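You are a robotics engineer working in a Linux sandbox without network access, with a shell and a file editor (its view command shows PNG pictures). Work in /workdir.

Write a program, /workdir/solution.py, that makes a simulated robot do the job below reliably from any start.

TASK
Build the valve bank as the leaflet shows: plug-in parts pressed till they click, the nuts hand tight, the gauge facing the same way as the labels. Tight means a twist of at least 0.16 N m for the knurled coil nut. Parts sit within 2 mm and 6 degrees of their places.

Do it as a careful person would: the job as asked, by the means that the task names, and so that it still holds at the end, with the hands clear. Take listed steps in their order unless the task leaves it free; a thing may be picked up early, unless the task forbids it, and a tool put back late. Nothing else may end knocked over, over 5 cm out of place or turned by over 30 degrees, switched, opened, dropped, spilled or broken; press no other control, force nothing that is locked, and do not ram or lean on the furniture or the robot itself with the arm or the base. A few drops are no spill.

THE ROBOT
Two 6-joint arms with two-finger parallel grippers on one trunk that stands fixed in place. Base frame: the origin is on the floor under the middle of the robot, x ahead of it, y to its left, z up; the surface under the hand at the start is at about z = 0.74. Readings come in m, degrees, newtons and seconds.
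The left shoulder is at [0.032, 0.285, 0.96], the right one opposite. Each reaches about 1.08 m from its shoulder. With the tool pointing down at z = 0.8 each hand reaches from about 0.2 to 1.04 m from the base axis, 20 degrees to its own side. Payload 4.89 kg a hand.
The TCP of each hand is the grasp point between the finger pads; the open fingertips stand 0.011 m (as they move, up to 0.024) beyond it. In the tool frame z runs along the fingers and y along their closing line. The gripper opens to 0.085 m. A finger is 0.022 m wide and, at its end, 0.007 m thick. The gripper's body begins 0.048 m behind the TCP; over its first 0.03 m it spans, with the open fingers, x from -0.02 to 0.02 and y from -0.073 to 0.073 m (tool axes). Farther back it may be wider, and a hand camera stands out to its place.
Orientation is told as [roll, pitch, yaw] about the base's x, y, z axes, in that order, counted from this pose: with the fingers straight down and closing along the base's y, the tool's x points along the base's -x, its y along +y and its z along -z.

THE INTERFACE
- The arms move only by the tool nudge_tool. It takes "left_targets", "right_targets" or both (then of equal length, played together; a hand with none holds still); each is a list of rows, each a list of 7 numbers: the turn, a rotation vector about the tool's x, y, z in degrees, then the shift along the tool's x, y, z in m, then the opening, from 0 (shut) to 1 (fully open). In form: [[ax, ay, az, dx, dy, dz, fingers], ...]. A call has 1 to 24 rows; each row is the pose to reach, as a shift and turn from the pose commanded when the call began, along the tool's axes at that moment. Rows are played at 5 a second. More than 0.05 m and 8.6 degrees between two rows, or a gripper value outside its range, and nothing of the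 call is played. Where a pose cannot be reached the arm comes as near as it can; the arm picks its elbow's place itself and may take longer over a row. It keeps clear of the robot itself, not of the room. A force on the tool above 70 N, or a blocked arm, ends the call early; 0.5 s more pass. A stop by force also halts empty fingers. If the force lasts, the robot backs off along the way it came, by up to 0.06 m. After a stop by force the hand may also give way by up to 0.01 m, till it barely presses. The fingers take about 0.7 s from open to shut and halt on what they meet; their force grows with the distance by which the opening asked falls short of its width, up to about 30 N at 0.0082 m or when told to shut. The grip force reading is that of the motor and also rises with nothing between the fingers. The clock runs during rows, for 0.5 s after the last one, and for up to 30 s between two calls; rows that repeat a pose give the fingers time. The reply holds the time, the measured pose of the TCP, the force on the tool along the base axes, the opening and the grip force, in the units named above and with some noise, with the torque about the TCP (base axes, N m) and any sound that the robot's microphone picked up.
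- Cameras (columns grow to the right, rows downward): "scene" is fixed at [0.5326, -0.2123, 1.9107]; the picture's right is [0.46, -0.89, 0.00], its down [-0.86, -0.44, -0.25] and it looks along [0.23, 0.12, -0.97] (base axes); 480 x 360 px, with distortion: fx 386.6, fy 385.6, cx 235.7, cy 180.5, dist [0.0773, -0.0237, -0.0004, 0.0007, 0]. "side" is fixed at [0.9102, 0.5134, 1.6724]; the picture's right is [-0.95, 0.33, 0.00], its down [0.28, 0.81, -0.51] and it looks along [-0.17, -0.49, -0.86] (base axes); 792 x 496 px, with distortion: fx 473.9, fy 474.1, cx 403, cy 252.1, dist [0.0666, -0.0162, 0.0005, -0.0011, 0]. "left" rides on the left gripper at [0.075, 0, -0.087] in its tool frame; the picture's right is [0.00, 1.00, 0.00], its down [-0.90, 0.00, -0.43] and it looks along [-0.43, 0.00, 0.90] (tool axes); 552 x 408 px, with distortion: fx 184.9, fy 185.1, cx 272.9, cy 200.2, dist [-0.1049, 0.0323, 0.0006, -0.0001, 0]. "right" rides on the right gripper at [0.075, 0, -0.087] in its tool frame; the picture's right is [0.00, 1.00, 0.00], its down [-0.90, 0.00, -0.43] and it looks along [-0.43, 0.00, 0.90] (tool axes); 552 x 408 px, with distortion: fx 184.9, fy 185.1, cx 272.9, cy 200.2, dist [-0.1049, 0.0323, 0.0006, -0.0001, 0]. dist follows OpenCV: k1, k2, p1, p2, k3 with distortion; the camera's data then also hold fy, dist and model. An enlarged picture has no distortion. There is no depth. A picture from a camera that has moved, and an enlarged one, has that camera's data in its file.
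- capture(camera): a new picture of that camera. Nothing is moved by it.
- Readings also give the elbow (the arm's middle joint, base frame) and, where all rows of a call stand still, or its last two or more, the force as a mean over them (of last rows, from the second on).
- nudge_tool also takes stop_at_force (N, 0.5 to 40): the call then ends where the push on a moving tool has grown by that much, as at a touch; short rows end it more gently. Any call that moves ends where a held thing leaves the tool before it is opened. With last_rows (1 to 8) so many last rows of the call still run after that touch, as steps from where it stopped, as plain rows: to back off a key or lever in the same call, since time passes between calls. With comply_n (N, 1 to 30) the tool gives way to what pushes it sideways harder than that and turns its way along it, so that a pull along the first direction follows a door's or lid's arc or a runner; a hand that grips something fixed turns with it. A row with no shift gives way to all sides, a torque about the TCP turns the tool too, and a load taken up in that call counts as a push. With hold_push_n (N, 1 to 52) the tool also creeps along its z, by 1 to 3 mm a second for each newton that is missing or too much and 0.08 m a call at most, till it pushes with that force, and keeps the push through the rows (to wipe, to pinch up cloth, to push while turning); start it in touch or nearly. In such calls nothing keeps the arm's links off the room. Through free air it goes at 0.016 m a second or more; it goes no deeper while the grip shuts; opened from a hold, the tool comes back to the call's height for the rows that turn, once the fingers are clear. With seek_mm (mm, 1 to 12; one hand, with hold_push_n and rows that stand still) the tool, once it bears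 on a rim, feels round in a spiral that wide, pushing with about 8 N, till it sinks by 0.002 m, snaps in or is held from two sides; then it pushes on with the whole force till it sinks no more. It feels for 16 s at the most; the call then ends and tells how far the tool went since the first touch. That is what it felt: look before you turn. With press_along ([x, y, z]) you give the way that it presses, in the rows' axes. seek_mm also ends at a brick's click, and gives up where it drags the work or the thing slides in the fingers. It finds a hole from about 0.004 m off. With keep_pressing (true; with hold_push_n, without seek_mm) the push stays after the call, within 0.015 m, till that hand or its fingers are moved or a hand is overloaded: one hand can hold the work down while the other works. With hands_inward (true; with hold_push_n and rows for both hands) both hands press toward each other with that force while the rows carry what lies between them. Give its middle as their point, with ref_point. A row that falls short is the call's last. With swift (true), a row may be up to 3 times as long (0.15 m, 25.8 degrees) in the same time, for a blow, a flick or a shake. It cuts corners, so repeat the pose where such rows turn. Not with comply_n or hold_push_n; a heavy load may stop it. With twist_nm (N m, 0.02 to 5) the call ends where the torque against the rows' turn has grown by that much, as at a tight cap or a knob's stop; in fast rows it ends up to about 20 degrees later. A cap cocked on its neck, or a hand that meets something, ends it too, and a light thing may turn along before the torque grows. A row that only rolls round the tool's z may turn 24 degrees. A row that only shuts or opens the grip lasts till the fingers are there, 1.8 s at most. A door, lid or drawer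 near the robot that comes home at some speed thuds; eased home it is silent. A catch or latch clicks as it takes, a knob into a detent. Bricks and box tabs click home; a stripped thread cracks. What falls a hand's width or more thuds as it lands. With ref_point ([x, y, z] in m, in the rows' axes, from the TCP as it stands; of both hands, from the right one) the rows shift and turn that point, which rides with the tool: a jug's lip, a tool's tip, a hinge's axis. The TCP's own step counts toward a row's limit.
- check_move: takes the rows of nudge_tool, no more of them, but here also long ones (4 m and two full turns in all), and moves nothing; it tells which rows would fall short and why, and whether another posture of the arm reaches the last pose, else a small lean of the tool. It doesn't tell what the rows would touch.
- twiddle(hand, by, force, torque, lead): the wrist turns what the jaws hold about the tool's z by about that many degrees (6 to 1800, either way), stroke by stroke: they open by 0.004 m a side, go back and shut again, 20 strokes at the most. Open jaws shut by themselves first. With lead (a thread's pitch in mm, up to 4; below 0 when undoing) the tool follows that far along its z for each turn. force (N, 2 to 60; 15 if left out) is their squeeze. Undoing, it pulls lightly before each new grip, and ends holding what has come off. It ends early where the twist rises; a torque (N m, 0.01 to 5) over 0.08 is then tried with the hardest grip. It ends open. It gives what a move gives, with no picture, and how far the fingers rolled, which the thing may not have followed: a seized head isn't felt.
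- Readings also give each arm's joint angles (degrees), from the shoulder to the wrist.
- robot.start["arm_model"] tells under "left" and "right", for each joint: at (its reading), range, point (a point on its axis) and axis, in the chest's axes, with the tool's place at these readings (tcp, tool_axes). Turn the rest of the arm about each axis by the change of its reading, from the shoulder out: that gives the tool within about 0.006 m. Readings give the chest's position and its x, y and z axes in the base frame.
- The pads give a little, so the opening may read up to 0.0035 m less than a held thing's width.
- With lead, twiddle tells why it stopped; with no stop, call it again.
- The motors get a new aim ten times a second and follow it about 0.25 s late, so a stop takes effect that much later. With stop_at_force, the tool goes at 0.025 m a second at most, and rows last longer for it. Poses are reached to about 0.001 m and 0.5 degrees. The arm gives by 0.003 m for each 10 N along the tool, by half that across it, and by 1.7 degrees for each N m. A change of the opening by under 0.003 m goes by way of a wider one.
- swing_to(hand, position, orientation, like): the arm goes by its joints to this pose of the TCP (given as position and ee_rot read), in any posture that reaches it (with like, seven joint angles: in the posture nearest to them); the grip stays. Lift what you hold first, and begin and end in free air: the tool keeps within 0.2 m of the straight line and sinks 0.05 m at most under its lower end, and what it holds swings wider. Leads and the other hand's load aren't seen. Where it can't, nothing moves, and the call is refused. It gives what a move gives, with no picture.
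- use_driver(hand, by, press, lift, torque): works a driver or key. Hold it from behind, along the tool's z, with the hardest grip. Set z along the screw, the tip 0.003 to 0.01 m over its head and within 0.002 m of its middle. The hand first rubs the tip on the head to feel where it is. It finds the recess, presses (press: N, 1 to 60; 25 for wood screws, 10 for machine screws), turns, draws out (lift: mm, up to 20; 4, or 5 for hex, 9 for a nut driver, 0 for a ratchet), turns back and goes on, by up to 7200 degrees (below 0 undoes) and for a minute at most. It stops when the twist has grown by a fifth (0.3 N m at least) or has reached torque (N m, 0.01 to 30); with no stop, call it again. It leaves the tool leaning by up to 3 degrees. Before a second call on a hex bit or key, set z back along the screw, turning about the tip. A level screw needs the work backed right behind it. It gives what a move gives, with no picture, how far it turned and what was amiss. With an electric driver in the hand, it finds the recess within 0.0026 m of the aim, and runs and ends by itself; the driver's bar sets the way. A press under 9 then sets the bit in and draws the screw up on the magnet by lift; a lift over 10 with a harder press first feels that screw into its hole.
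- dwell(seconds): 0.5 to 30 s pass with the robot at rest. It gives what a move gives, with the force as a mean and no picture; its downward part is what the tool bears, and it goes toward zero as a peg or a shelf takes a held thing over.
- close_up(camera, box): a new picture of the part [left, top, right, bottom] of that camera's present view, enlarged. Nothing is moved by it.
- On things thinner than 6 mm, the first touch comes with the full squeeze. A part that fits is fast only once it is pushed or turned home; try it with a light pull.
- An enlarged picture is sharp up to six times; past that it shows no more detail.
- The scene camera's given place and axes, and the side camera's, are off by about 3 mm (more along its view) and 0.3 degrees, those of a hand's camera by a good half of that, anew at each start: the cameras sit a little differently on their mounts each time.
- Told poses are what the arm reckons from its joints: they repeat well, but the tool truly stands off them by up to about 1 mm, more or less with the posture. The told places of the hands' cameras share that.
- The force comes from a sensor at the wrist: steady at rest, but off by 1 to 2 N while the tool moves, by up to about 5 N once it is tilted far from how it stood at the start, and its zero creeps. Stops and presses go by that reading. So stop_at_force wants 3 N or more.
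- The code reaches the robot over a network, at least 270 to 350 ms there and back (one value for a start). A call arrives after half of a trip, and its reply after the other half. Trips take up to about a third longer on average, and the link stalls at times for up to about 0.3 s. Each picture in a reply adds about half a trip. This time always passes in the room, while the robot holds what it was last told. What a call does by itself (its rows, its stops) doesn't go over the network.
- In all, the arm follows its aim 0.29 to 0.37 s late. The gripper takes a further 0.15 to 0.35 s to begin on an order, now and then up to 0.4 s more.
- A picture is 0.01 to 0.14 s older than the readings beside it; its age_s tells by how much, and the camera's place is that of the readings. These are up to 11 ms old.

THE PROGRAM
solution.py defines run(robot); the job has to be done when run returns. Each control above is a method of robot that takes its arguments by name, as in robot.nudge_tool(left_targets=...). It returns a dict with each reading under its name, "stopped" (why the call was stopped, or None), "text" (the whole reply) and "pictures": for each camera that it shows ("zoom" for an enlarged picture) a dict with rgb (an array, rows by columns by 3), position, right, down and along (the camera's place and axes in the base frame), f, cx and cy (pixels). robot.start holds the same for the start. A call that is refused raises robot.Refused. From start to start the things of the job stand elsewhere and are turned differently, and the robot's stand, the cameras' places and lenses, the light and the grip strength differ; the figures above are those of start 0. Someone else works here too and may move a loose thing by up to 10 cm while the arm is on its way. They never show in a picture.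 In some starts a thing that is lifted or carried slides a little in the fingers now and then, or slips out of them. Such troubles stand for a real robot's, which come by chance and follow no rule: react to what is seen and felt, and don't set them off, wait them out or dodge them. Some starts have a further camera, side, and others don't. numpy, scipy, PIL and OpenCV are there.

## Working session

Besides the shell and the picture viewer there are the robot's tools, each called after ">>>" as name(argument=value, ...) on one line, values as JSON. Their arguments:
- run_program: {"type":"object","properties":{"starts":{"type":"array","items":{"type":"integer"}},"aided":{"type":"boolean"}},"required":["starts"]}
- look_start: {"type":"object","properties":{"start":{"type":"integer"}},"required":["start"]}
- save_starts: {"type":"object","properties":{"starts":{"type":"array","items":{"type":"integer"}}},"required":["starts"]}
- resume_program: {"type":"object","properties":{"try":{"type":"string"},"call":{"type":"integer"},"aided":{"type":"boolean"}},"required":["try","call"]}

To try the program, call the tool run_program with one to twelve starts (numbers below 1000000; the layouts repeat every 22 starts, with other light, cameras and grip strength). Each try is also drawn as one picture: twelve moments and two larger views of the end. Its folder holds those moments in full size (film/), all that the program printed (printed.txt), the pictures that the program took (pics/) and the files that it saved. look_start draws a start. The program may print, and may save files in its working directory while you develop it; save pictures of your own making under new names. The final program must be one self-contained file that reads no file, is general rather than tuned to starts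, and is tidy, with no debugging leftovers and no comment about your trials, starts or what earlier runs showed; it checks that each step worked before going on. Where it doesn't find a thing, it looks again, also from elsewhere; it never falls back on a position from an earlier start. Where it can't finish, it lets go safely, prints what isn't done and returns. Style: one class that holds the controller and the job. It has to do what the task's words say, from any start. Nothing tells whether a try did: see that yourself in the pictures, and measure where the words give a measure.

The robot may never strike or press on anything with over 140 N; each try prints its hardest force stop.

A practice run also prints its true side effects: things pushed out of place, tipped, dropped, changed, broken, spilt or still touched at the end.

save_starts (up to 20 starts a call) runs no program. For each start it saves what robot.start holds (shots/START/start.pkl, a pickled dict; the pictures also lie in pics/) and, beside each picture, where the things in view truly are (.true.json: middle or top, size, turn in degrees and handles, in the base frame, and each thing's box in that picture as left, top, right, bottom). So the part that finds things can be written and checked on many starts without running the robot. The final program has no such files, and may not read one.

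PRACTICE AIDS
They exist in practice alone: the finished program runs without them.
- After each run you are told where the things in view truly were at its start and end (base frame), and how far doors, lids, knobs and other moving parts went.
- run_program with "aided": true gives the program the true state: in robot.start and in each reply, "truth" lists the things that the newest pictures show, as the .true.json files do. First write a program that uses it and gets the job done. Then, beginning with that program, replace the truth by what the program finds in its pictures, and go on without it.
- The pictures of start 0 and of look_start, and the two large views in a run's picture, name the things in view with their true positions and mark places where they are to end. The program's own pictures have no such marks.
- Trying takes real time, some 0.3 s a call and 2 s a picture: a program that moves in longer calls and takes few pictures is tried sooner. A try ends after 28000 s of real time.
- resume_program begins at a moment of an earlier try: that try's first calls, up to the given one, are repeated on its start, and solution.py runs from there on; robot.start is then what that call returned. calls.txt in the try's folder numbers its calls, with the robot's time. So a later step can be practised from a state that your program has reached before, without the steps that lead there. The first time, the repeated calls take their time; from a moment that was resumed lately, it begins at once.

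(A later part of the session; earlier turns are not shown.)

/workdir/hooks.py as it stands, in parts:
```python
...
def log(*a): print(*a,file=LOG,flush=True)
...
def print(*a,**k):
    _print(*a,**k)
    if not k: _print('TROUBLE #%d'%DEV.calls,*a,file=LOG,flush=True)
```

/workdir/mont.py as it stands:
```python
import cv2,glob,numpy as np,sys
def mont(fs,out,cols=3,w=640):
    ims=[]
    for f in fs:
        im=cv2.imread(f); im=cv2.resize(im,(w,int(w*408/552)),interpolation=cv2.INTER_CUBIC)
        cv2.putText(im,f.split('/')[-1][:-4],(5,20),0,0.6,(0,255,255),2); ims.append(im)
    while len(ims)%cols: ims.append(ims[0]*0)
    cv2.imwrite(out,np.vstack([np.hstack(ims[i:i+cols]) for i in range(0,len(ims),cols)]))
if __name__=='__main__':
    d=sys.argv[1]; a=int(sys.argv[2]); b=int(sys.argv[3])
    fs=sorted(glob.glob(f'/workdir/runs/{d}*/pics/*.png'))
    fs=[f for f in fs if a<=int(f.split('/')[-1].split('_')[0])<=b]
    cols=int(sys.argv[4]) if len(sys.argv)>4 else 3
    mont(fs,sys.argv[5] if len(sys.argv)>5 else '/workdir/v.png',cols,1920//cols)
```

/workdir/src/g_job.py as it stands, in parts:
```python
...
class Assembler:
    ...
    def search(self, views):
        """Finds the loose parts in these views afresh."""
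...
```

```bash
cd /workdir; head -c 14000 runs/028_start78/log.txt | cut -c1-230
```

```text
  #1 4s travel<use<survey r [ 449.9 -579.7 1050.1] [-0.2  0.  -0.1] F [-0.1  0.8  0.2] Tz 0.02 gap 85.2 0.0  
  #2 7s travel<overlook<survey l [743.8  79.9 977.8] [0.1 0.3 0. ] F [-0.1 -0.5 -0.2] Tz 0.01 gap 85.2 0.0  
    fit#4 pads 0.81 [ 2.4  0.7 -2.1] d [ 2.4  0.7 -2.1] [-0.1  0.  -0.1]
  #5 11s travel<overlook<survey l [931.3  80.6 977.4] [  0.  -15.2   0.1] F [-0.1 -0.6 -0.1] Tz 0.03 gap 85.2 0.0  
    fit#7 pads 0.81 [ 2.3  0.7 -2.1] d [ 2.3  0.7 -2.1] [-0.  0. -0.]
  #8 16s travel<overlook<survey l [951.6 339.7 978.9] [ -0.1 -10.2  -0.1] F [ 0.1 -1.  -0.3] Tz 0.05 gap 85.2 0.0  
    fit#10 pads 0.72 [ 2.4  0.8 -2.2] d [ 2.4  0.7 -2.2] [-0.1 -0.  -0. ]
  #11 20s travel<overlook<survey l [742.7 340.4 979.2] [ 0.2  0.1 -0.1] F [ 0.2 -0.4  0.2] Tz 0.01 gap 85.2 0.1  
    fit#13 pads 0.75 [ 2.4  0.7 -2.2] d [ 2.4  0.7 -2.2] [-0.1 -0.  -0.1]
  #14 25s travel<use<overlook l [ 449.7  578.6 1049.5] [-0.2  0.   0.1] F [ 0.3 -0.2  0.2] Tz 0.0 gap 85.2 0.0  
  #15 26s move<settle<travel l [ 450.   580.6 1050.6] [-0.2  0.   0.1] F [ 0.  -0.2 -0.2] Tz 0.0 gap 85.2 0.0  
  #16 29s travel<overlook<survey r [ 743.3 -439.2  979. ] [0.2 0.  0.3] F [ 0.   0.6 -0.2] Tz -0.01 gap 85.2 0.1  
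    fit#18 pads 0.37 [-1.4  0.6  0.5] d [-1.4  0.6  0.5] [0.  0.  0.1]
  #19 34s travel<overlook<survey r [ 744.5 -180.2  978.2] [-0.2  0.1 -0.4] F [ 0.5 -0.1 -0.1] Tz 0.03 gap 85.2 0.1  
    fit#21 pads 0.43 [-1.4  0.6  0.6] d [-1.4  0.6  0.6] [0.  0.  0.1]
  #22 38s travel<overlook<survey r [ 930.8 -179.6  976.5] [  0.4 -15.   -0.1] F [ 0.5  0.3 -1.4] Tz -0.06 gap 85.2 0.0  
    fit#24 pads 0.87 [ 2.3 -1.8 -2.8] d [ 2.3 -1.8 -2.8] [0.  0.1 0.1]
  #25 42s travel<overlook<survey r [ 952.8 -440.1  980. ] [ -0.3 -10.    0.2] F [ 0.8  1.2 -1.1] Tz -0.04 gap 85.2 0.0  
    fit#27 pads 0.37 [-1.2  0.6  0.6] d [-1.2  0.6  0.6] [ 0.1  0.  -0. ]
  #28 46s travel<overlook<survey r [ 931.4 -659.7  976.3] [ -0.1 -15.1   0.1] F [ 0.2  0.6 -0.1] Tz -0.08 gap 85.2 0.1  
    fit#30 pads 0.40 [-1.3  0.6  0.5] d [-1.3  0.6  0.5] [0.1 0.  0. ]
  #31 50s travel<overlook<survey r [ 742.6 -660.2  978.7] [ 0.2 -0.2  0.1] F [1.  0.7 0.6] Tz 0.02 gap 85.2 0.0  
    fit#33 pads 0.40 [-1.4  0.5  0.6] d [-1.4  0.5  0.6] [0. 0. 0.]
STEP 1 gasket #33 real 498s
TAKE after #33 gasket right [ 703.9 -215.8  757. ] -> [850.8 -83.8 770. ] seat tilt 0>0 w32 gc0.0 slack 5.0 6.0 cost 1.26 1
  #34 82s fingers<travel<take r [ 742.8 -660.1  978.6] [ 0.2 -0.2  0.1] F [ 0.4  0.8 -0.7] Tz 0.0 gap 42.0 0.1  
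  #35 87s travel<take<advance r [ 704.2 -215.4  824. ] [-0.1  0.1 -2.1] F [0.7 0.7 0.3] Tz 0.02 gap 42.0 0.1  
    fit#36 gasket 0.93 [ 704.5 -215.4  760.6] d [0.6 0.4 3.6] [ 0.  0. -0.]
TAKE after #36 gasket right [ 704.5 -215.4  760.6] -> [850.8 -83.8 770. ] seat tilt 0>0 w32 gc0.0 slack 6.0 6.0 cost 1.00 1
  #37 90s fingers<travel<take r [ 704.2 -215.7  824.2] [-0.1  0.1 -2.1] F [0.5 0.1 0. ] Tz 0.01 gap 44.0 0.0  
  #38 91s move<settle<travel r [ 705.2 -215.6  828. ] [-0.1  0.1 -1.6] F [0.2 0.4 0.2] Tz 0.02 gap 44.0 0.1  
    fit#39 gasket 0.92 [ 704.1 -215.4  761.1] d [-0.4  0.   0.5] [ 0.  0. -0.]
  #40 94s lower<take<advance r [ 704.1 -215.3  783.9] [ 0.4  0.2 -2.1] F [ 0.1  0.6 -0.1] Tz 0.03 gap 44.0 0.1  
    fit#41 gasket 0.96 [ 704.5 -215.6  760.9] d [ 0.4 -0.2 -0.2] [0. 0. 0.]
  #42 97s fingers<take<advance r [ 703.6 -215.3  784.9] [ 0.4  0.2 -2.1] F [-1.5  0.3  3.3] Tz 0.03 gap 0.0 17.4  
TROUBLE #42 Step 1, gasket: the fingers haven't closed on the gasket as they should
WITHDRAW
  #43 98s fingers<withdraw<complete r [ 703.7 -214.7  784.9] [ 0.5  0.1 -2.1] F [1.  1.1 4.2] Tz 0.03 gap 6.4 0.1  
  #44 100s rise<withdraw<complete r [ 703.8 -214.5  828.2] [ 0.4  0.1 -2.1] F [ 0.6  0.4 -1. ] Tz -0.03 gap 6.0 0.1  
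  #45 102s fingers<travel<overlook r [ 704.  -214.7  828.7] [ 0.4  0.2 -2.1] F [ 0.1  0.6 -0.2] Tz -0.01 gap 84.8 0.1  
  #46 105s travel<overlook<views_of r [ 733.6 -215.3  939.2] [-0.1 -0.3  0.2] F [ 0.3  1.1 -0.6] Tz -0.01 gap 84.8 0.0  
  #48 108s travel<overlook<views_of r [ 734.4 -308.8  916. ] [28.   0.1  0. ] F [0.2 1.3 2. ] Tz 0.03 gap 84.8 0.1  
  #50 112s travel<overlook<views_of r [ 647.3 -215.4  932.8] [ -0.2 -25.    0. ] F [ 1.1  1.1 -0.7] Tz -0.14 gap 84.8 0.0  
  #52 115s travel<overlook<views_of r [ 734.2 -121.5  915.5] [-28.    0.1  -0.1] F [-0.6 -0.3 -2.7] Tz 0.03 gap 84.8 0.0  
  #54 119s travel<overlook<views_of r [ 800.9 -215.9  916.7] [ 0.1 19.9  0. ] F [-0.7  0.1  0.3] Tz 0.07 gap 84.8 0.0  
SEARCH #55 5 views 56s new: ['nut [-107, 130, -22] up[0.0, 0.0, 1.0] m0.74', 'gasketT [-144, -30, -12] up[0.0, 0.33, 0.94] m0.74', 'nutT [-223, -100, -20] up[-0.07, 0.01, 1.0] m0.58'] low: ['coil [104, 66, -13] up[0.0, 0.0, 1.0] m
TAKE after #55 gasket right [ 702.9 -270.7  757. ] -> [850.8 -83.8 770. ] seat tilt 0>0 w32 gc0.0 slack 5.0 6.0 cost 1.25 1
  #56 151s fingers<travel<take r [ 800.9 -215.8  916.7] [ 0.1 19.9  0. ] F [-1.  -1.1  1. ] Tz 0.01 gap 41.6 0.0  
  #57 153s travel<take<advance r [ 702.4 -271.1  824.4] [ 0.   0.  -1.9] F [ 0.  -0.3  0.1] Tz 0.03 gap 41.6 0.0  
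    fit#58 gasket 0.90 [ 703.5 -270.   760.6] d [0.6 0.8 3.6] [0. 0. 0.]
TAKE after #58 gasket right [ 703.5 -270.   760.6] -> [850.8 -83.8 770. ] seat tilt 0>0 w32 gc0.0 slack 6.0 6.0 cost 1.00 1
  #59 157s fingers<travel<take r [ 702.3 -271.1  824.5] [ 0.   0.  -1.9] F [ 0.4 -0.2  0.1] Tz 0.02 gap 49.6 0.1  
  #60 158s move<settle<travel r [ 703.6 -269.6  827.8] [ 0.   0.  -1.9] F [-0.6  0.  -0.3] Tz 0.01 gap 43.6 0.1  
    fit#61 gasket 0.94 [ 703.1 -269.8  761.1] d [-0.4  0.2  0.5] [0. 0. 0.]
  #62 161s lower<take<advance r [ 703.5 -269.9  783.7] [ 0.   0.  -1.9] F [-0.2 -0.7  0.7] Tz 0.04 gap 43.6 0.1  
    fit#63 gasket 0.96 [ 703.1 -269.8  760.9] d [-0.   0.  -0.2] [0. 0. 0.]
  #64 164s fingers<take<advance r [ 704.2 -269.9  787.6] [ 0.1  0.  -1.9] F [-0.5  0.6  8.4] Tz 0.0 gap 6.4 21.9  
TROUBLE #64 Step 1, gasket: the fingers haven't closed on the gasket as they should
WITHDRAW
  #65 167s fingers<withdraw<complete r [ 703.8 -269.5  788.6] [ 0.   0.  -1.9] F [0.3 0.  0.3] Tz -0.02 gap 12.0 0.0  
  #66 168s rise<withdraw<complete r [ 703.2 -269.6  828.9] [ 0.   0.  -1.9] F [ 0.7  0.2 -0.3] Tz 0.0 gap 12.0 0.0  
  #67 171s fingers<travel<overlook r [ 703.3 -269.6  829. ] [ 0.   0.  -1.9] F [0.4 0.1 0.3] Tz -0.02 gap 85.2 0.0  
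  #68 173s travel<overlook<views_of r [ 733.2 -270.   939.1] [ 0.  -0.1  0.1] F [0.8 0.2 0.6] Tz -0.01 gap 85.2 0.0  
  #70 176s travel<overlook<views_of r [ 733.7 -363.8  915.5] [28.1  0.1 -0.1] F [0.1 0.2 2. ] Tz 0.02 gap 85.2 0.1  
  #72 180s travel<overlook<views_of r [ 645.6 -270.   932.7] [ -0.1 -24.9   0.2] F [ 0.6  1.  -1.8] Tz -0.12 gap 85.2 0.1  
  #74 184s travel<overlook<views_of r [ 733.7 -176.2  915.8] [-28.1  -0.2   0.1] F [-0.6 -0.1 -1.9] Tz 0.06 gap 85.2 0.0  
  #76 187s travel<overlook<views_of r [ 814.3 -270.8  907.2] [ 0.1 25.1 -0.1] F [-0.8 -1.1  0.7] Tz 0.02 gap 85.2 0.1  
SEARCH #77 5 views 45s new: ['gasketT [-145, -84, -12] up[0.01, 0.36, 0.93] m0.74'] low: ['coil [104, 66, -13] up[0.0, 0.0, 1.0] m0.55', 'silencer [-191, -310, -7] up[0.0, 0.0, 1.0] m0.53', 'coil [-185, 180, -13] up[0.0, 0.0, 1.0]
TAKE after #77 gasket right [ 707.  -155.6  757. ] -> [850.8 -83.8 770. ] seat tilt 0>0 w32 gc0.0 slack 5.0 6.0 cost 1.26 1
  #78 219s fingers<travel<take r [ 814.3 -270.5  907.3] [ 0.1 25.1 -0.1] F [-1.1 -1.3 -0.2] Tz 0.0 gap 42.0 0.0  
  #79 222s travel<take<advance r [ 707.  -156.   824.8] [-0.1 -0.1 -1.6] F [-0.2  0.   0.5] Tz 0.02 gap 42.0 0.1  
    fit#80 gasket 0.92 [ 706.9 -156.9  760.5] d [-0.1 -1.3  3.5] [ 0.  0. -0.]
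TAKE after #80 gasket right [ 706.9 -156.9  760.5] -> [850.8 -83.8 770. ] seat tilt 0>0 w32 gc0.0 slack 6.0 6.0 cost 1.00 1
  #81 226s fingers<travel<take r [ 706.9 -156.1  824.6] [-0.1 -0.1 -1.6] F [ 0.4 -0.4  0.4] Tz 0.02 gap 44.0 0.2  
  #82 227s move<settle<travel r [ 707.  -155.9  827.7] [-0.1  0.  -1.6] F [-0.6  0.3 -0.6] Tz 0.0 gap 44.0 0.0  
    fit#83 gasket 0.92 [ 706.5 -157.2  761.2] d [-0.3 -0.3  0.7] [0. 0. 0.]
  #84 229s move<settle<take r [ 706.5 -158.1  828.8] [-0.1 -0.1 -2.1] F [ 0.  -0.6  0. ] Tz 0.0 gap 44.0 0.0  
  #85 232s lower<take<advance r [ 706.7 -156.9  783.9] [ 0.4  0.  -1.6] F [ 0.3 -0.2  0.5] Tz 0.01 gap 44.0 0.1  
    fit#86 gasket 0.96 [ 706.8 -157.1  760.8] d [ 0.3  0.1 -0.4] [0. 0. 0.]
  #87 234s fingers<take<advance r [ 706.7 -157.   787.5] [ 0.5  0.3 -1.6] F [-1.7 -1.   9.1] Tz -0.01 gap 6.4 21.7  
TROUBLE #87 Step 1, gasket: the fingers haven't closed on the gasket as they should
WITHDRAW
  #88 236s fingers<withdraw<complete r [ 706.7 -156.9  787.3] [ 0.4  0.4 -1.6] F [0.3 0.1 0.6] Tz 0.01 gap 12.0 0.0  
  #89 238s rise<withdraw<complete r [ 705.6 -156.7  828.4] [ 0.4  0.4 -1.6] F [ 0.9  0.  -0.1] Tz 0.0 gap 12.0 0.1  
  #90 240s fingers<travel<overlook r [ 705.6 -156.6  828.6] [ 0.4  0.4 -1.6] F [1.  0.2 0.4] Tz -0.02 gap 85.2 0.0  
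  #91 242s travel<overlook<views_of r [ 737.1 -156.9  938.7] [-0.2 -0.2  0. ] F [ 0.7  0.4 -0.8] Tz 0.01 gap 85.2 0.0  
  #93 246s travel<overlook<views_of r [ 736.  -250.2  916. ] [28.2  0.   0. ] F [0.3 0.7 2.2] Tz 0.05 gap 85.2 0.0  
  #95 249s travel<overlook<views_of r [ 650.4 -156.5  932.4] [  0.  -25.1  -0.1] F [ 1.2  1.8 -0.7] Tz -0.19 gap 85.2 0.0  
  #97 253s travel<overlook<views_of r [736.4 -63.8 915.7] [-28.1   0.2  -0.2] F [-0.6 -0.2 -2.8] Tz 0.03 gap 85.2 0.1  
  #99 256s travel<overlook<views_of r [ 802.7 -156.9  916.6] [ 0.1 19.8  0.5] F [-1.  -1.3 -0.5] Tz 0.0 gap 85.2 0.0  
SEARCH #100 5 views 46s new: ['gasketT [-143, 25, -12] up[0.01, 0.38, 0.93] m0.74'] low: ['coil [104, 66, -13] up[0.0, 0.0, 1.0] m0.55', 'silencer [-191, -310, -7] up[0.0, 0.0, 1.0] m0.53', 'silencer [239, -341, -7] up[0.0, 0.0, 1
TAKE after #100 gasket right [708.6 -99.7 757. ] -> [850.8 -83.8 770. ] seat tilt 0>0 w32 gc0.0 slack 5.0 6.0 cost 1.26 1
  #101 288s fingers<travel<take r [ 802.8 -157.   916.9] [ 0.1 19.8  0.3] F [-0.2 -0.8  0.6] Tz 0.03 gap 42.4 0.0  
  #102 291s travel<take<advance r [708.7 -99.8 824.5] [ 0.1  0.3 -1.4] F [-0.2  0.3  0. ] Tz 0.02 gap 42.4 0.1  
    fit#103 gasket 0.92 [ 708.5 -100.1  760.8] d [-0.  -0.3  3.8] [ 0.  0. -0.]
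TAKE after #103 gasket right [ 708.5 -100.1  760.8] -> [850.8 -83.8 770. ] seat tilt 0>0 w32 gc0.0 slack 6.0 6.0 cost 1.01 1
  #104 295s fingers<travel<take r [708.8 -99.9 824.5] [ 0.1  0.3 -1.4] F [ 0.1 -0.2  0.1] Tz 0.02 gap 44.4 0.2  
  #105 296s move<settle<travel r [708.7 -99.7 827.5] [-0.5 -0.2 -1.4] F [ 0.7  0.4 -0.8] Tz -0.01 gap 44.4 0.0  
    fit#106 gasket 0.90 [ 708.3 -100.   761.1] d [-0.2  0.   0.4] [ 0.  0. -0.]
  #107 299s lower<take<advance r [708.  -99.7 784. ] [ 0.  -0.2 -1.4] F [ 0.3 -0.1  0.2] Tz 0.02 gap 44.4 0.2  
    fit#108 gasket 0.97 [ 708.1 -100.1  761.2] d [-0.2 -0.1  0. ] [0. 0. 0.]
  #109 302s fingers<take<advance r [708.4 -99.7 787.5] [ 0.2 -0.1 -1.5] F [-1.5 -1.   6.5] Tz -0.01 gap 3.6 18.3  
TROUBLE #109 Step 1, gasket: the fingers haven't closed on the gasket as they should
WITHDRAW
  #110 304s fingers<withdraw<complete r [708.4 -99.7 787.3] [ 0.1  0.  -1.4] F [-0.6 -0.4 -0.8] Tz -0.01 gap 10.0 0.1  
  #111 306s rise<withdraw<complete r [708.1 -99.7 828.6] [ 0.1  0.  -1.4] F [ 0.3 -0.5 -0.2] Tz -0.01 gap 10.0 0.0  
  #112 308s fingers<travel<overlook r [708.2 -99.7 828.6] [ 0.1  0.  -1.4] F [ 0.  -0.4 -0.2] Tz -0.01 gap 84.8 0.1  
  #113 310s travel<overlook<views_of r [ 737.9 -100.4  939.3] [ 0.1 -0.1 -0.4] F [ 0.5 -0.3 -1.6] Tz -0.01 gap 84.8 0.1  
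  #115 313s travel<overlook<views_of r [ 738.9 -194.1  915.4] [28.1  0.4  0.3] F [0.3 0.  1.3] Tz 0.02 gap 84.8 0.1  
  #117 317s travel<overlook<views_of r [650.9 -99.6 933. ] [ -0.2 -25.3   0.1] F [ 0.7  0.9 -1.5] Tz -0.15 gap 84.8 0.1  
  #119 320s travel<overlook<views_of r [738.7  -7.  915.2] [-27.7   0.    0. ] F [-0.5  0.3 -2.7] Tz 0.03 gap 84.8 0.1  
  #121 324s travel<overlook<views_of r [788.9 -99.8 925.5] [-0.4 15.   0. ] F [-0.9 -0.3 -0.1] Tz 0.03 gap 84.8 0.1  
SEARCH #122 5 views 35s new: ['nut [-155, 267, -22] up[0.0, 0.0, 1.0] m0.79', 'nut [-224, -103, -22] up[0.0, 0.0, 1.0] m0.73', 'gasketT [-141, 84, -13] up[0.0, 0.41, 0.91] m0.70'] low: ['coil [104, 66, -13] up[0.0, 0.0, 1.0] m0.55
TAKE after #122 gasketT right [709.3 -85.7 753.6] -> [850.8 -83.8 770. ] seat tilt 24>0 w54 gc0.8 slack 3.5 6.0 cost 2.75 1
  #123 356s fingers<travel<take r [788.8 -99.7 925.4] [-0.4 15.   0. ] F [-0.4  0.4  0. ] Tz 0.04 gap 60.8 0.1  
  #124 360s travel<take<advance r [709.5 -69.3 812.6] [-0.1 24.  88.2] F [ 0.4  0.2 -2.1] Tz -0.01 gap 60.8 0.0  
    fit#125 gasket 0.49 [707.5 -84.8 752.8] d [-1.9  0.7 -0.8] [5.4 0.9 0.2]
TAKE after #125 gasketT right [ 707.1 -144.5  755.7] -> [850.8 -83.8 770. ] seat tilt 19>6 w54 gc0.8 slack 3.5 3.5 cost 3.08 1
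  #126 364s travel<take<advance r [ 707.  -144.6  822. ] [ 0.  18.8 89.2] F [-0.3  0.4 -1. ] Tz 0.02 gap 60.8 0.0  
    fit#127 gasket 0.43 [ 706.5 -143.4  756.4] d [-0.6  0.9  0.8] [6.1 2.  0.4]
TROUBLE #127 Step 1, gasket: the gasket isn't where it was
WITHDRAW
  #128 366s fingers<withdraw<complete r [ 706.8 -144.5  821.5] [ 0.  18.8 89.2] F [ 0.2 -0.2 -2.2] Tz -0.01 gap 60.8 0.1  
  #129 368s rise<withdraw<complete r [ 706.7 -144.6  866.1] [ 0.  18.8 89.2] F [-0.1  0.3 -1.8] Tz -0.01 gap 60.8 0.2  
  #130 370s fingers<trave
```

View /workdir/runs/028_start78/film.png

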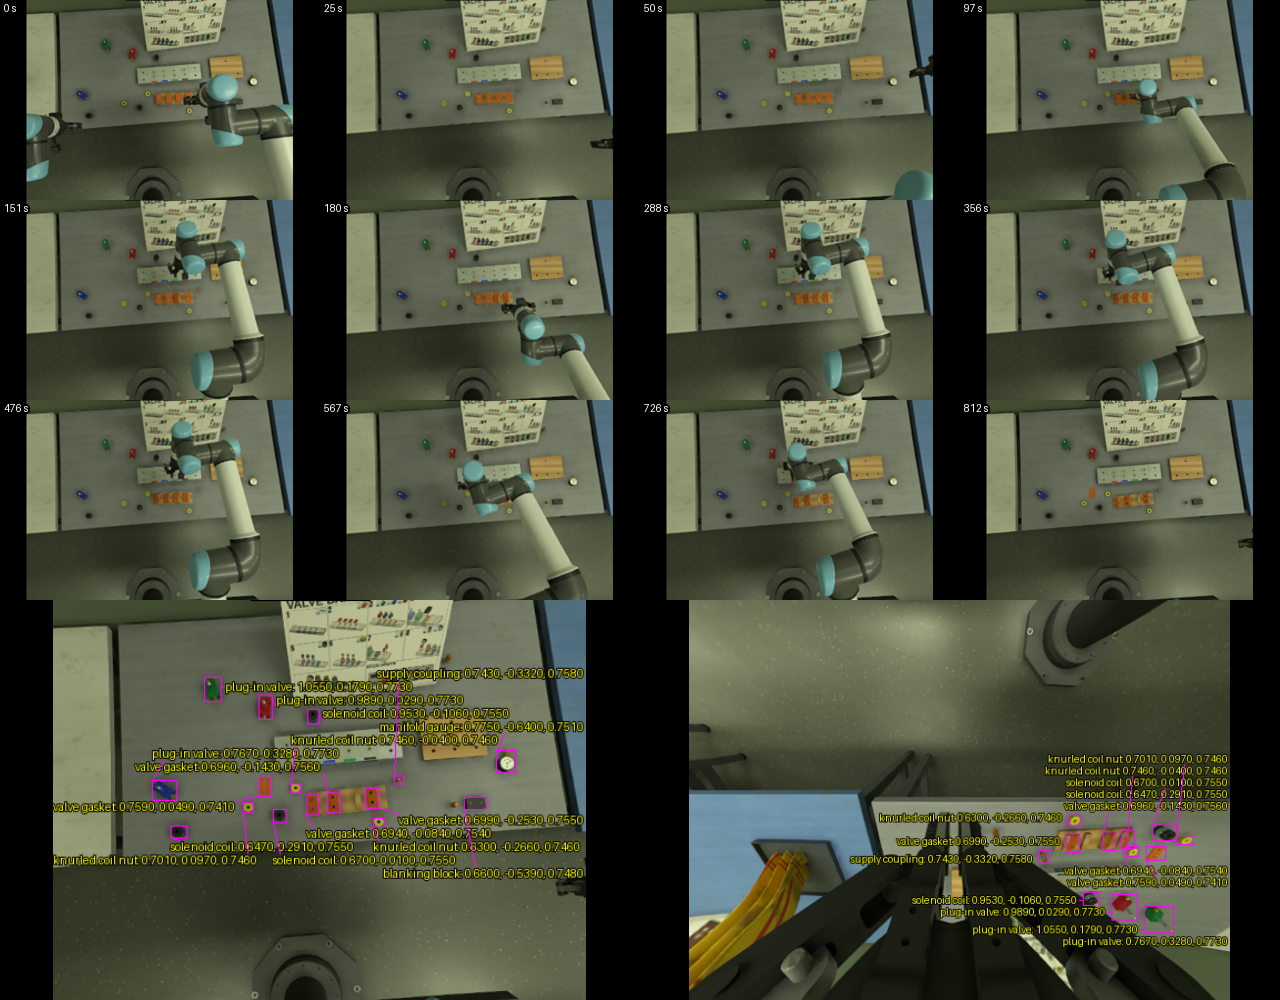

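```bash
cd /workdir; python3 - <<'EOF'
import re,glob,numpy as np
for f in sorted(glob.glob('runs/0*/log.txt')):
    L=[l for l in open(f) if ' pads ' in l]
    if len(L)<10: continue
    # keep last per fit id
    d={}
    for l in L:
        m=re.search(r'fit#(\d+) pads (\S+) \[([^\]]*)\]',l); d[m[1]]=(float(m[2]),np.array(m[3].split(),float))
    v=list(d.values())[:10]
    out=f.split('/')[1]
    for part in (v[:4],v[4:]):
        q=np.array([a for a,_ in part]); p=np.array([b for _,b in part]); k=q.argmax()
        out+='  | q %.2f..%.2f best %s spread %.1f'%(q.min(),q.max(),p[k],np.abs(p-p[k]).max())
    print(out)
EOF
cat om.py | head -50; ls runs/028_start78/pics | head
```

```text
015_start13  | q 0.70..0.81 best [-1.3 -2.3  0.2] spread 0.1  | q 0.83..0.89 best [ 0.  -1.  -1.1] spread 0.1
016_start0  | q 0.72..0.82 best [ 1.6  0.9 -1. ] spread 0.0  | q 0.79..0.86 best [-0.7 -1.2 -0.4] spread 0.0
016_start12  | q 0.74..0.83 best [ 0.4  0.2 -0.1] spread 0.0  | q 0.82..0.87 best [ 0.2 -1.1  1.7] spread 0.1
016_start13  | q 0.70..0.81 best [-1.3 -2.3  0.2] spread 0.1  | q 0.82..0.89 best [ 0.  -1.  -1.1] spread 0.1
016_start21  | q 0.72..0.83 best [ 0.5  0.1 -2.7] spread 0.1  | q 0.79..0.87 best [ 0.8  0.3 -1.6] spread 0.1
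016_start3  | q 0.75..0.82 best [-0.2 -1.3 -1.6] spread 0.1  | q 0.79..0.86 best [-1.6  0.8  2. ] spread 0.1
016_start5  | q 0.77..0.82 best [-2.1 -0.7  1.7] spread 0.1  | q 0.79..0.87 best [-0.2  1.1  2.2] spread 0.1
017_start22  | q 0.72..0.80 best [ 1.3  1.2 -0. ] spread 0.1  | q 0.80..0.85 best [ 0.8 -1.2  2. ] spread 0.1
017_start25  | q 0.75..0.81 best [-0.1  0.3 -1.8] spread 0.0  | q 0.78..0.86 best [-0.3  0.1 -1.2] spread 0.1
017_start35  | q 0.71..0.81 best [0.8 0.5 2.5] spread 0.1  | q 0.77..0.84 best [0.4 0.1 3.1] spread 0.1
017_start43  | q 0.76..0.85 best [-0.2 -0.6  0.2] spread 0.1  | q 0.78..0.86 best [-0.1 -0.9 -0.4] spread 0.0
018_start23  | q 0.73..0.79 best [-1.4  1.7  1.4] spread 0.1  | q 0.79..0.87 best [-0.7 -0.6 -0.4] spread 0.0
018_start24  | q 0.73..0.80 best [ 1.4 -0.6 -2.1] spread 0.1  | q 0.80..0.86 best [ 0.3 -0.5 -1.3] spread 0.1
018_start26  | q 0.76..0.83 best [-1.7 -0.6  1.2] spread 0.1  | q 0.77..0.86 best [-0.1  0.2 -0.4] spread 0.1
018_start28  | q 0.75..0.79 best [ 0.8 -0.9  0.7] spread 0.0  | q 0.78..0.84 best [-2.4  0.6  4.6] spread 0.1
018_start29  | q 0.72..0.83 best [ 1.  -2.  -0.8] spread 0.0  | q 0.79..0.88 best [-1.   0.5 -0. ] spread 0.1
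018_start32  | q 0.30..0.39 best [-1.   1.2 -0.1] spread 0.2  | q 0.80..0.86 best [ 1.6 -0.5  0.7] spread 0.0
018_start34  | q 0.69..0.75 best [-0.6 -0.1  0.3] spread 0.1  | q 0.77..0.85 best [-1.   1.1 -0.1] spread 0.1
018_start38  | q 0.76..0.85 best [ 1.4  0.2 -0.8] spread 0.0  | q 0.83..0.87 best [ 0.2 -1.8 -0.1] spread 0.1
018_start42  | q 0.75..0.81 best [ 2.2  1.1 -1.3] spread 0.0  | q 0.78..0.87 best [ 0.9 -0.4  1.2] spread 0.0
018_start47  | q 0.73..0.78 best [-0.2 -1.   2.3] spread 0.1  | q 0.80..0.88 best [-0.1 -0.5  2.3] spread 0.1
019_start44  | q 0.73..0.81 best [ 0.9 -1.2 -2.1] spread 0.1  | q 0.77..0.83 best [ 0.6 -0.   0.2] spread 0.1
019_start45  | q 0.75..0.81 best [ 1.8  0.7 -0.3] spread 0.1  | q 0.81..0.86 best [ 0.  -1.1 -2.4] spread 0.1
019_start46  | q 0.71..0.79 best [ 0.9 -0.6 -0.5] spread 0.1  | q 0.79..0.87 best [-0.5  0.  -0.9] spread 0.1
019_start48  | q 0.75..0.84 best [-0.3 -1.2 -0.5] spread 0.1  | q 0.73..0.79 best [ 1.5 -0.9  1.3] spread 0.1
019_start49  | q 0.72..0.80 best [ 0.2  1.4 -1.4] spread 0.1  | q 0.75..0.86 best [ 2.  -0.5 -1.3] spread 0.0
019_start50  | q 0.75..0.81 best [-1.6  0.9  1. ] spread 0.0  | q 0.81..0.88 best [-0.5 -0.2 -0.4] spread 0.1
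019_start52  | q 0.75..0.84 best [ 0.8 -0.3 -2.5] spread 0.1  | q 0.78..0.86 best [0.1 0.5 0.7] spread 0.1
019_start53  | q 0.75..0.82 best [ 0.5 -0.3  1.3] spread 0.0  | q 0.75..0.86 best [-1.4 -1.1  3. ] spread 0.1
024_start67  | q 0.77..0.81 best [-1.2 -0.8  1.1] spread 0.0  | q 0.82..0.88 best [ 0.5  0.4 -0.4] spread 0.0
024_start68  | q 0.71..0.81 best [ 1.3  1.8 -1.6] spread 0.1  | q 0.75..0.82 best [ 2.1 -1.2 -2.3] spread 0.1
024_start69  | q 0.76..0.79 best [-0.8 -1.8 -0.3] spread 0.0  | q 0.78..0.86 best [-0.4 -0.2  0.5] spread 0.1
024_start70  | q 0.73..0.84 best [ 0.2 -0.2  1.9] spread 0.1  | q 0.77..0.88 best [ 2.6  0.  -2.9] spread 0.0
024_start72  | q 0.77..0.82 best [ 1.2 -0.8  1.3] spread 0.0  | q 0.83..0.88 best [ 0.4 -1.6 -0.1] spread 0.1
024_start73  | q 0.73..0.83 best [-1.  -0.4  3. ] spread 0.1  | q 0.79..0.88 best [ 0.5  0.5 -2.1] spread 0.1
024_start74  | q 0.76..0.84 best [ 1.  -0.6 -2.6] spread 0.1  | q 0.76..0.85 best [-0.7 -0.1 -0.6] spread 0.1
024_start75  | q 0.72..0.81 best [-1.6  1.9  3. ] spread 0.1  | q 0.77..0.87 best [-0.2 -0.5  1.8] spread 0.0
024_start76  | q 0.77..0.83 best [ 1.8 -1.1 -0.9] spread 0.1  | q 0.80..0.87 best [ 2.4 -0.7 -2.2] spread 0.1
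024_start77  | q 0.75..0.80 best [ 0.9 -0.2 -1.2] spread 0.0  | q 0.76..0.85 best [ 2.3 -1.1 -0.1] spread 0.0
024_start80  | q 0.70..0.80 best [-0.3 -0.5  1.8] spread 0.1  | q 0.34..0.83 best [ 1.4 -2.5  0.3] spread 3.8
024_start81  | q 0.72..0.81 best [ 1.2  0.5 -0.2] spread 0.0  | q 0.81..0.86 best [ 1.7 -0.4 -0.1] spread 0.0
028_start71  | q 0.75..0.82 best [-1.2  0.6  2.5] spread 0.1  | q 0.78..0.87 best [ 0.4 -1.   0.8] spread 0.1
028_start78  | q 0.72..0.81 best [ 2.4  0.7 -2.1] spread 0.1  | q 0.37..0.87 best [ 2.3 -1.8 -2.8] spread 3.7
028_start79  | q 0.71..0.83 best [ 0.6 -1.9 -2.4] spread 0.1  | q 0.82..0.88 best [-0.5  0.7  0.4] spread 0.1
028_start82  | q 0.73..0.82 best [-1.8 -1.2  2.2] spread 0.1  | q 0.78..0.85 best [-0.1 -0.8  1.1] spread 0.1
028_start83  | q 0.70..0.77 best [-3.2  0.6  4.6] spread 0.1  | q 0.76..0.87 best [-0.8  0.7 -0.4] spread 0.0
028_start84  | q 0.77..0.83 best [-0.7 -0.4  1.4] spread 0.1  | q 0.78..0.86 best [ 0.7 -2.   0.7] spread 0.0
028_start85  | q 0.72..0.83 best [ 1.2  0.1 -3.5] spread 0.1  | q 0.80..0.84 best [ 1.3 -0.5  3. ] spread 0.0
028_start86  | q 0.68..0.79 best [ 0.4  1.5 -0.9] spread 0.1  | q 0.80..0.91 best [ 2.4  0.3 -4.9] spread 0.1
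028_start87  | q 0.73..0.84 best [-0.6 -0.7 -0.4] spread 0.1  | q 0.79..0.86 best [-1.  -1.7  1.6] spread 0.1
028_start88  | q 0.74..0.83 best [ 2.3  0.9 -3.3] spread 0.1  | q 0.79..0.84 best [ 0.8 -1.1 -0.8] spread 0.0
028_start91  | q 0.74..0.82 best [ 0.2  0.7 -0.9] spread 0.1  | q 0.80..0.87 best [1.6 2.2 0.9] spread 0.0
028_start92  | q 0.72..0.84 best [ 1.   0.6 -3.3] spread 0.0  | q 0.79..0.86 best [-2.7  1.3  1.7] spread 0.0
import sys,glob
from mont import mont
fs=sorted(glob.glob(f'/workdir/runs/{sys.argv[1]}*/o[0-9]*.jpg'))
sel=[]
for a in sys.argv[3:]:
    lo,hi=(a.split('-')*2)[:2]
    sel+=[f for f in fs if int(lo)<=int(f.split('/')[-1][1:5])<=int(hi)]
c=int(sys.argv[2]); mont(sel,'/workdir/v.png',c,min(1800//c,828)); print([f.split('/')[-1] for f in sel])
000_left.json
000_left.png
000_right.json
000_right.png
000_scene.json
000_scene.png
000_side.json
000_side.png
004_zoom.json
004_zoom.png
```

```bash
cd /workdir; cat src/e_find.py
```

```text
# ---------------------------------------------------------------- telling things by colour and outline

HUES = {"wood": (22, 38, 0.3), "red": (-15, 12, 0.45), "orange": (12, 29, 0.6), "brass": (38, 50, 0.35),
        "yellow": (50, 66, 0.42), "green": (100, 160, 0.45), "blue": (223, 250, 0.45)}
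PAINT = {name: number for number, name in enumerate(["hidden", "metal", "bench", "white", "dark", *HUES])}


def bench_colour(views):
    """The colour that one camera gives the grey bench, which fills most of its views."""
    pixels = np.vstack([view.rgb[::4, ::4].reshape(-1, 3) for view in views]).astype(float) + 1
    tints = pixels / pixels.mean(1, keepdims=True)
    return np.median(pixels[length(tints - np.median(tints, 0)) < 0.06], 0)


def paints(view, bench):
    """The number of the paint in each pixel."""
    balanced = cv2.GaussianBlur((view.rgb / bench).astype(np.float32), (0, 0), 0.8)
    hue, saturation, value = cv2.split(cv2.cvtColor(balanced, cv2.COLOR_RGB2HSV))
    found = np.select([value < 0.58, saturation > 0.3, value > 1.33, value > 0.68],
                      [PAINT[name] for name in ("dark", "metal", "white", "bench")], PAINT["metal"]).astype(np.uint8)
    for name, (low, high, least) in HUES.items():
        dimmest = 0.45 if name == "wood" else 0.3
        found[((hue - low) % 360 < high - low) & (saturation > least) & (value > dimmest)] = PAINT[name]
    for form, pose in view.blockers:
        found[silhouette(view, form, pose, 3)] = PAINT["hidden"]
    return found


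def render(view, form, pose, corner=(0, 0), size=None):
    """The paints of a shape as the view would show them, in a window of the picture."""
    canvas = np.zeros(tuple(view.size if size is None else size)[::-1], np.uint8)
    solids = [carry(pose, corners) for corners in form.corners]
    for number in np.argsort([-length(corners.mean(0) - view.eye) for corners in solids]):
        if ((solids[number] - view.eye) @ view.pose[:3, 2]).min() > 0.01:
            outline = cv2.convexHull(((project(view, solids[number]) - corner) * 16).astype(np.int32))
            cv2.fillConvexPoly(canvas, outline, PAINT[form.colours[number]], shift=4)
    return canvas


def grown(mask, pixels):
    disc = cv2.getStructuringElement(cv2.MORPH_ELLIPSE, (2 * abs(pixels) + 1,) * 2)
    return (cv2.dilate if pixels > 0 else cv2.erode)(mask.astype(np.uint8), disc) > 0


def silhouette(view, form, pose, margin=0):
    return grown(render(view, form, pose), margin)


def on_level(view, pixels, height):
    """Where the pixels' lines of sight meet a level plane."""
    rays = ((pixels - view.centre) / view.focal) @ view.pose[:3, :2].T + view.pose[:3, 2]
    return view.eye + rays * (height - view.eye[2]) / np.minimum(rays[..., 2:], -1e-3)


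def match(view, paint, form, pose, leeway=(0, 0)):
    """Slides the shape over its level, by up to so many pixels, to where the paints suit it best.

    Returns that pose and how well they suit, up to 1.
    """
    middle = carry(pose, form.middle)
    rim = int(max(2, 3 * MM * view.focal[0] / ((middle - view.eye) @ view.pose[:3, 2])))
    outline = project(view, carry(pose, form.hull))
    corner = np.floor(outline.min(0)).astype(int) - rim - 2
    size = np.minimum(np.ceil(outline.max(0)).astype(int) + rim + 3 - corner, 2 * view.size)
    drawn = render(view, form, pose, corner, size)
    outside = ~grown(drawn, 1)
    leeway = np.array(leeway, int)
    window = cv2.warpAffine(paint, np.hstack([np.eye(2), (leeway - corner)[:, None]]), tuple(size + 2 * leeway),
                            flags=cv2.INTER_NEAREST, borderValue=PAINT["metal"])
    numbers, areas = np.unique(drawn[drawn > PAINT["metal"]], return_counts=True)
    weights = np.zeros(len(PAINT))
    weights[numbers] = areas ** -0.3 / (areas ** 0.7).sum()
    layers = [(0.4 * (window == PAINT["hidden"]) - 0.3 * (window == PAINT["bench"]), weights[drawn])]
    for number in numbers:
        halo = grown(drawn == number, rim + 1) & outside
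        layers.append((window == number, weights[number] * ((drawn == number) - 0.6 * halo)))
    merit = sum(cv2.matchTemplate(np.float32(seen), np.float32(wanted), cv2.TM_CCORR) for seen, wanted in layers)
    _, best, _, where = cv2.minMaxLoc(merit)
    place = on_level(view, project(view, middle) + where - leeway, middle[2])
    return moved(pose, place - middle), best


def resting(form, down, place, yaw=0):
    """The shape's pose with this side down and its middle above the place."""
    up = -unit(down)
    pose = turn(Z, yaw) @ inverse(frame(Y if abs(up[1]) < 0.7 else Z, up))
    return moved(pose, place - [*carry(pose, form.middle)[:2], carry(pose, form.hull)[:, 2].min()])


def mosaic(views, height):
    """The paints of all views laid out on a level, and a view from far above that shows them so."""
    plan = Record(pose=frame(-X, -Z, (0.88, -0.15, height + 20)), size=np.array([640, 320]), focal=np.full(2, 8000.0))
    plan.eye, plan.centre = plan.pose[:3, 3], plan.size / 2
    points = on_level(plan, np.indices(plan.size).T.astype(float), height)
    paint, nearest = np.full(points.shape[:2], PAINT["metal"], np.uint8), np.full(points.shape[:2], np.inf)
    for view in views:
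        seen = cv2.remap(view.paint, project(view, points).astype(np.float32), None, cv2.INTER_NEAREST)
        distance = np.where(seen > 0, length(points - view.eye), np.inf)
        paint, nearest = np.where(distance < nearest, seen, paint), np.minimum(distance, nearest)
    return plan, paint


def showing(views, form, pose, share=0.9):
    """The views that show at least that share of the shape."""
    outline = carry(pose, form.hull)
    return [view for view in views if in_picture(view, project(view, outline), 3).mean() > share
            and unblocked(view, outline[::7]).mean() > 0.7]


def find_fixture(views, form, base, level, yaws):
    """The pose of a large thing whose origin is at the height base and whose paints lie near the level."""
    plan, paint = mosaic(views, level)
    if "wood" in form.colours:
        paint[paint == PAINT["orange"]] = PAINT["wood"]
    start = shift(*plan.eye[:2], base)
    pose, suits = best_of(match(plan, paint, form, start @ turn(Z, yaw), plan.size / 2) for yaw in yaws)
    pose, share = fit(views, form, pose, (8, 8, 0, 0, 0, 4), reaches=(12, 8, 6, 4, 3, 2))
    return pose if suits > 0.25 and share > 0.35 else None


def follow_fixture(views, form, pose):
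    """The pose of a loose wooden fixture, which is sought afresh if it doesn't show where it was."""
    views = showing(views, form, pose, 0.3)
    if not views or fit(views, form, pose, (1, 1, 0, 0, 0, 0.5), reaches=(3, 2))[1] > 0.35:
        return pose
    found = find_fixture(views, form, TABLE, TABLE + 0.015, range(-90, 90, 6))
    return pose if found is None else found


def find_leaflet(views, manifold):
    """The leaflet's pose, from the long white edge on which it stands."""
    plan, paint = mosaic(views, TABLE)
    white = np.float32((paint == PAINT["white"]) & ~silhouette(plan, MANIFOLD, manifold, 10))
    strip, found = shape(("white", box((0, 20), (-210, 210), (0, 1))), spacing=20), []
    for yaw in range(-45, 46, 2):
        pose = shift(*plan.eye[:2], TABLE) @ turn(Z, yaw)
        behind, before = (render(plan, strip, pose @ shift(x), plan.centre - 100, (200, 200)) > 0 for x in (0, -0.02))
        _, best, _, where = cv2.minMaxLoc(cv2.filter2D(white, -1, np.float32(behind) - before, borderType=0))
        found.append((best / behind.sum(), yaw, on_level(plan, np.array(where), TABLE)))
    suits, yaw, place = max(found, key=lambda entry: entry[0])
    pose, share = fit(views, LEAFLET, shift(*place) @ turn(Z, yaw), (5, 20, 0, 0, 0, 2), reaches=(20, 12, 8, 6, 4, 3))
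    return pose if suits > 0.2 and share > 0.35 else None


def unexplained(view, things):
    """The view's paints, with those hidden that these things account for."""
    paint = view.paint.copy()
    for form, pose in things:
        drawn = render(view, form, pose)
        for number in np.unique(drawn[drawn > 0]):
            shown = PAINT["white"] if number == PAINT["metal"] else number
            paint[grown(drawn == number, 4) & (paint == shown)] = PAINT["metal"]
        if form is LEAFLET:
            paint[grown(drawn, 3)] = PAINT["hidden"]
    return np.where(paint == PAINT["wood"], np.uint8(PAINT["orange"]), paint)


def patches(view, paint, name):
    """The middle of each patch of one paint that may belong to a part, and how far it spreads, in pixels."""
    per_mm = MM * view.focal[0] / (view.eye[2] - TABLE)
    core = grown(paint == PAINT[name], -max(1, round((5 if name in ("dark", "white") else 1) * per_mm)))
    _, _, boxes, middles = cv2.connectedComponentsWithStats(core.astype(np.uint8))
    return [(middle, max(width, height) / 2) for (_, _, width, height, area), middle in zip(boxes[1:], middles[1:])
            if area > 6 * per_mm ** 2 and max(width, height) < 130 * per_mm]


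def standing_places(view, pixel, supports):
    """Where a part that shows in the pixel may stand: on the table or on one of the (shape, pose) supports."""
    places = []
    for form, pose in supports:
        level = carry(pose, form.corners[-1 if form is RACK else 0])[:, 2].max()
        place = on_level(view, pixel, level + 0.008)
        if depth_in(form, carry(inverse(pose), np.array([*place[:2], level - 0.013]))) > -0.006:
            places.append(place - [0, 0, 0.008])
    return places + [on_level(view, pixel, TABLE + 0.012) - [0, 0, 0.012]]


def shows_other_face(view, pose):
    """Whether the blanking block shows its black holes where this pose has its screws, or the other way round."""
    facing = unit(view.eye - pose[:3, 3]) @ pose[:3, 2]

    def brightness(radius):
        points = carry(pose, np.vstack([circle(radius, 16 * (facing > 0), x) for x, _ in PINS]) * MM)
        return np.median(cv2.remap(view.tone, np.float32([project(view, points)]), None, cv2.INTER_LINEAR).mean(-1))

    return abs(facing) > 0.5 and (brightness(7.5) - brightness(2) > 0.16) == (facing > 0)


def loose_part(kind, pose, tumbled=False, merit=1.0, one_way=False):
    """A part that isn't fitted yet. A tumbled one doesn't rest squarely on the bench or on a fixture.

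    Of a one-way part it is known which face must be up, though both look alike.
    """
    return Record(kind=kind, pose=pose, tumbled=tumbled, merit=merit, one_way=one_way, examined=False, accessible=False)


def things_of(parts):
    return [(SHAPES[part.kind], part.pose) for part in parts]


def among(views, things, form, pose):
    """The views, knowing which of the (shape, pose) things may stand in front of this shape."""
    distances = [length(carry(place, other.middle) - carry(pose, form.middle)) for other, place in things]
    near = [(other, place) for (other, place), distance in zip(things, distances)
            if 0.012 * (other is form) < distance < form.radius + other.radius + 0.08]
    return [Record(**{**vars(view), "blockers": view.blockers + near}) for view in views]


def judge(views, things, kind, pose, tumbled):
    """Fits a part to the views that show it. Its merit tells how well both its edges and its paints suit them."""
    form = SHAPES[kind]
    views = among(showing(views, form, pose), things, form, pose)
    spread = (3, 3, 3, 10, 10, 10) if tumbled else (3, 3, 0, 0, 0, 8)
    pose, share = fit(views, form, pose, spread, reaches=(12, 10) * tumbled + (8, 6, 4, 3, 2))
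    suits = np.mean([match(view, view.loose, form, pose, (1, 1))[1] for view in views] or [0])
    doubt = np.interp(len(views), (2, 4), (0.62, 0.88)) if tumbled else 1
    return loose_part(kind, pose, tumbled, share ** 1.5 * max(suits, 0) ** 0.5 * doubt)


def resting_guesses(view, kind, supports):
    """The resting poses of this kind of part that suit the view's patches of paint best."""
    form = SHAPES[kind]
    for middle, spread in [patch for name in KINDS[kind].paints for patch in patches(view, view.loose, name)]:
        for place, (down, period) in product(standing_places(view, middle, supports), KINDS[kind].rests):
            leeway = [min(spread, 40) + form.radius * view.focal[0] / length(place - view.eye)] * 2
            pose, suits = best_of(match(view, view.loose, form, resting(form, down, place, yaw), leeway)
                                  for yaw in range(0, period, 15))
            if suits > 0.3:
                yield pose


def sightings(views, paint):
    """The few points above the bench at which several views show most of a paint that nothing accounts for."""
    points = np.mgrid[0.5:1.2:0.006, -0.9:0.6:0.006, TABLE:TABLE + 0.125:0.006].reshape(3, -1).T
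    total, most = np.zeros((2, len(points)))
    for view in views:
        blur = 7 * MM * view.focal[0] / (view.eye[2] - TABLE)
        shown = cv2.GaussianBlur(np.float32(view.loose == PAINT[paint]), (0, 0), blur)
        pixels = project(view, points)
        columns, rows = np.clip(pixels, 0, view.size - 1).astype(int).T
        votes = shown[rows, columns] * in_picture(view, pixels)
        total, most = total + votes, np.maximum(most, votes)
    agreed = total - most
    for _ in range(3):
        if agreed.max() > 0.1:
            point = points[agreed.argmax()]
            agreed[length(points - point) < 0.035] = 0
            yield point


def attitudes(kind):
    """Turns, some 20 degrees apart, that cover all the ways in which this kind of part can look different."""
    heights = np.linspace(1, -1, 110)
    ups = [np.sqrt(1 - height ** 2) * toward(137.5 * number) + height * Z for number, height in enumerate(heights)
           if height > -0.1 or not KINDS[kind].reversible]
    return [frame(X + 0.01 * Y, up) @ turn(Z, spin) for up in ups
            for spin in (range(0, KINDS[kind].symmetry, 20) if KINDS[kind].symmetry > 60 else [0])]


def tumbled_guesses(views, kind):
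    """The poses of this kind of part, turned in any way, that suit the paints in several views best."""
    form, paints_seen = SHAPES[kind], KINDS[kind].paints[-1]
    painted = form.skin[np.array(form.colours)[form.solid] == paints_seen].mean(0)
    for point in sightings(views, paints_seen):
        near = [view for view in views if in_picture(view, project(view, point), 20)]
        near = sorted(near, key=lambda view: length(view.eye - point))[:5]
        found = []
        for attitude in attitudes(kind):
            pose = shift(*point) @ attitude @ shift(*-painted)
            middle, suits = carry(pose, form.middle), 0
            weight, pull = 0.02 * np.eye(3), np.zeros(3)
            for view in near:
                leeway = [0.014 * view.focal[0] / length(point - view.eye)] * 2
                slid, merit = match(view, view.loose, form, pose, leeway)
                sight = unit(middle - view.eye)
                across = (np.eye(3) - np.outer(sight, sight)) * max(merit, 0) ** 2
                weight, pull, suits = weight + across, pull + across @ (slid - pose)[:3, 3], suits + merit
            found.append((moved(pose, np.linalg.solve(weight, pull)), suits))
        yield from (pose for pose, _ in sorted(found, key=lambda entry: -entry[1])[:10])


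def overlap(a, b):
    """How deep two (shape, pose) things reach into each other outside their holes."""
    distance = length(carry(a[1], a[0].middle) - carry(b[1], b[0].middle))
    if not 8 * MM < distance < a[0].radius + b[0].radius:
        return np.inf if distance <= 8 * MM else 0

    def solid(form, points):
        return (length(points[:, None, :2] - form.bores) > 7 * MM).all(1)

    depths = [0]
    for (form, pose), (other, place) in ((a, b), (b, a)):
        points = carry(inverse(pose) @ place, other.skin[solid(other, other.skin)])
        depths.append(depth_in(form, points[solid(form, points)]).max(initial=0))
    return max(depths)


def possible(part, others):
    """Whether a part keeps out of the bench and of the other (shape, pose) things, and doesn't lie under a fixture."""
    form, depth = SHAPES[part.kind], (3 if part.tumbled else 1.4) * MM
    above = carry(part.pose, form.middle) + 4 * MM * Z
    return carry(part.pose, form.hull)[:, 2].min() > TABLE - depth and all(
        overlap((form, part.pose), (other, pose)) < depth
        and not (other is MANIFOLD and depth_in(other, carry(inverse(pose), above)) > 0 and above[2] < TABLE + 0.012)
        for other, pose in others)


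def distinct(kind, poses):
    """The poses without those that look much like an earlier one."""
    hull, kept = SHAPES[kind].hull, []
    for pose in poses:
        points = carry(pose, hull)
        if all(length(points[::len(hull) // 12, None] - other).min(1).max() > 2 * MM for other in kept):
            kept.append(points)
            yield pose


def propped(part):
    """The poses that a part which seems to lie flat would have if it were propped up on one side."""
    form = SHAPES[part.kind]
    middle = carry(part.pose, form.middle)
    return [part.pose] + [moved(turned(part.pose, 16 * toward(angle), middle), Z * rise * MM)
                          for angle, rise in product(range(0, 360, 60), (0, 6))]


def spot(views, wanted, fixed, hints=()):
    """Finds loose parts, at most those in the list of wanted kinds, around and on the fixed (shape, pose) things.

    Those that show clearly at rest are taken first, then the others are sought in all attitudes. hints are parts as
    they were last known.
    """
    supports = [thing for thing in fixed if any(thing[0] is form for form in (MANIFOLD, RACK, HOLDER))]
    parts, wanted = [], list(wanted)
    for least in (0.62, 0.28):
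        things, found = fixed + things_of(parts), []
        for view in views:
            view.loose = unexplained(view, things)
        for kind in sorted(set(wanted)):
            guesses = [pose for view in views for pose in resting_guesses(view, kind, supports)]
            at_rest = [judge(views, things, kind, pose, False) for pose in distinct(kind, guesses)]
            found += at_rest
            found += [judge(views, things, kind, part.pose, part.tumbled) for part in hints if part.kind == kind]
            if least < 0.5:
                guesses = [pose for part in sorted(at_rest, key=lambda part: -part.merit)[:2] for pose in propped(part)]
                guesses += tumbled_guesses(views, kind)
                found += [judge(views, things, kind, pose, True) for pose in distinct(kind, guesses)]
        for part in sorted(found, key=lambda part: -part.merit - 0.03 * part.pose[2, 2] * (not part.tumbled)):
            if part.merit > least and part.kind in wanted and possible(part, fixed + things_of(parts)):
                parts.append(part)
                wanted.remove(part.kind)
    return parts
```

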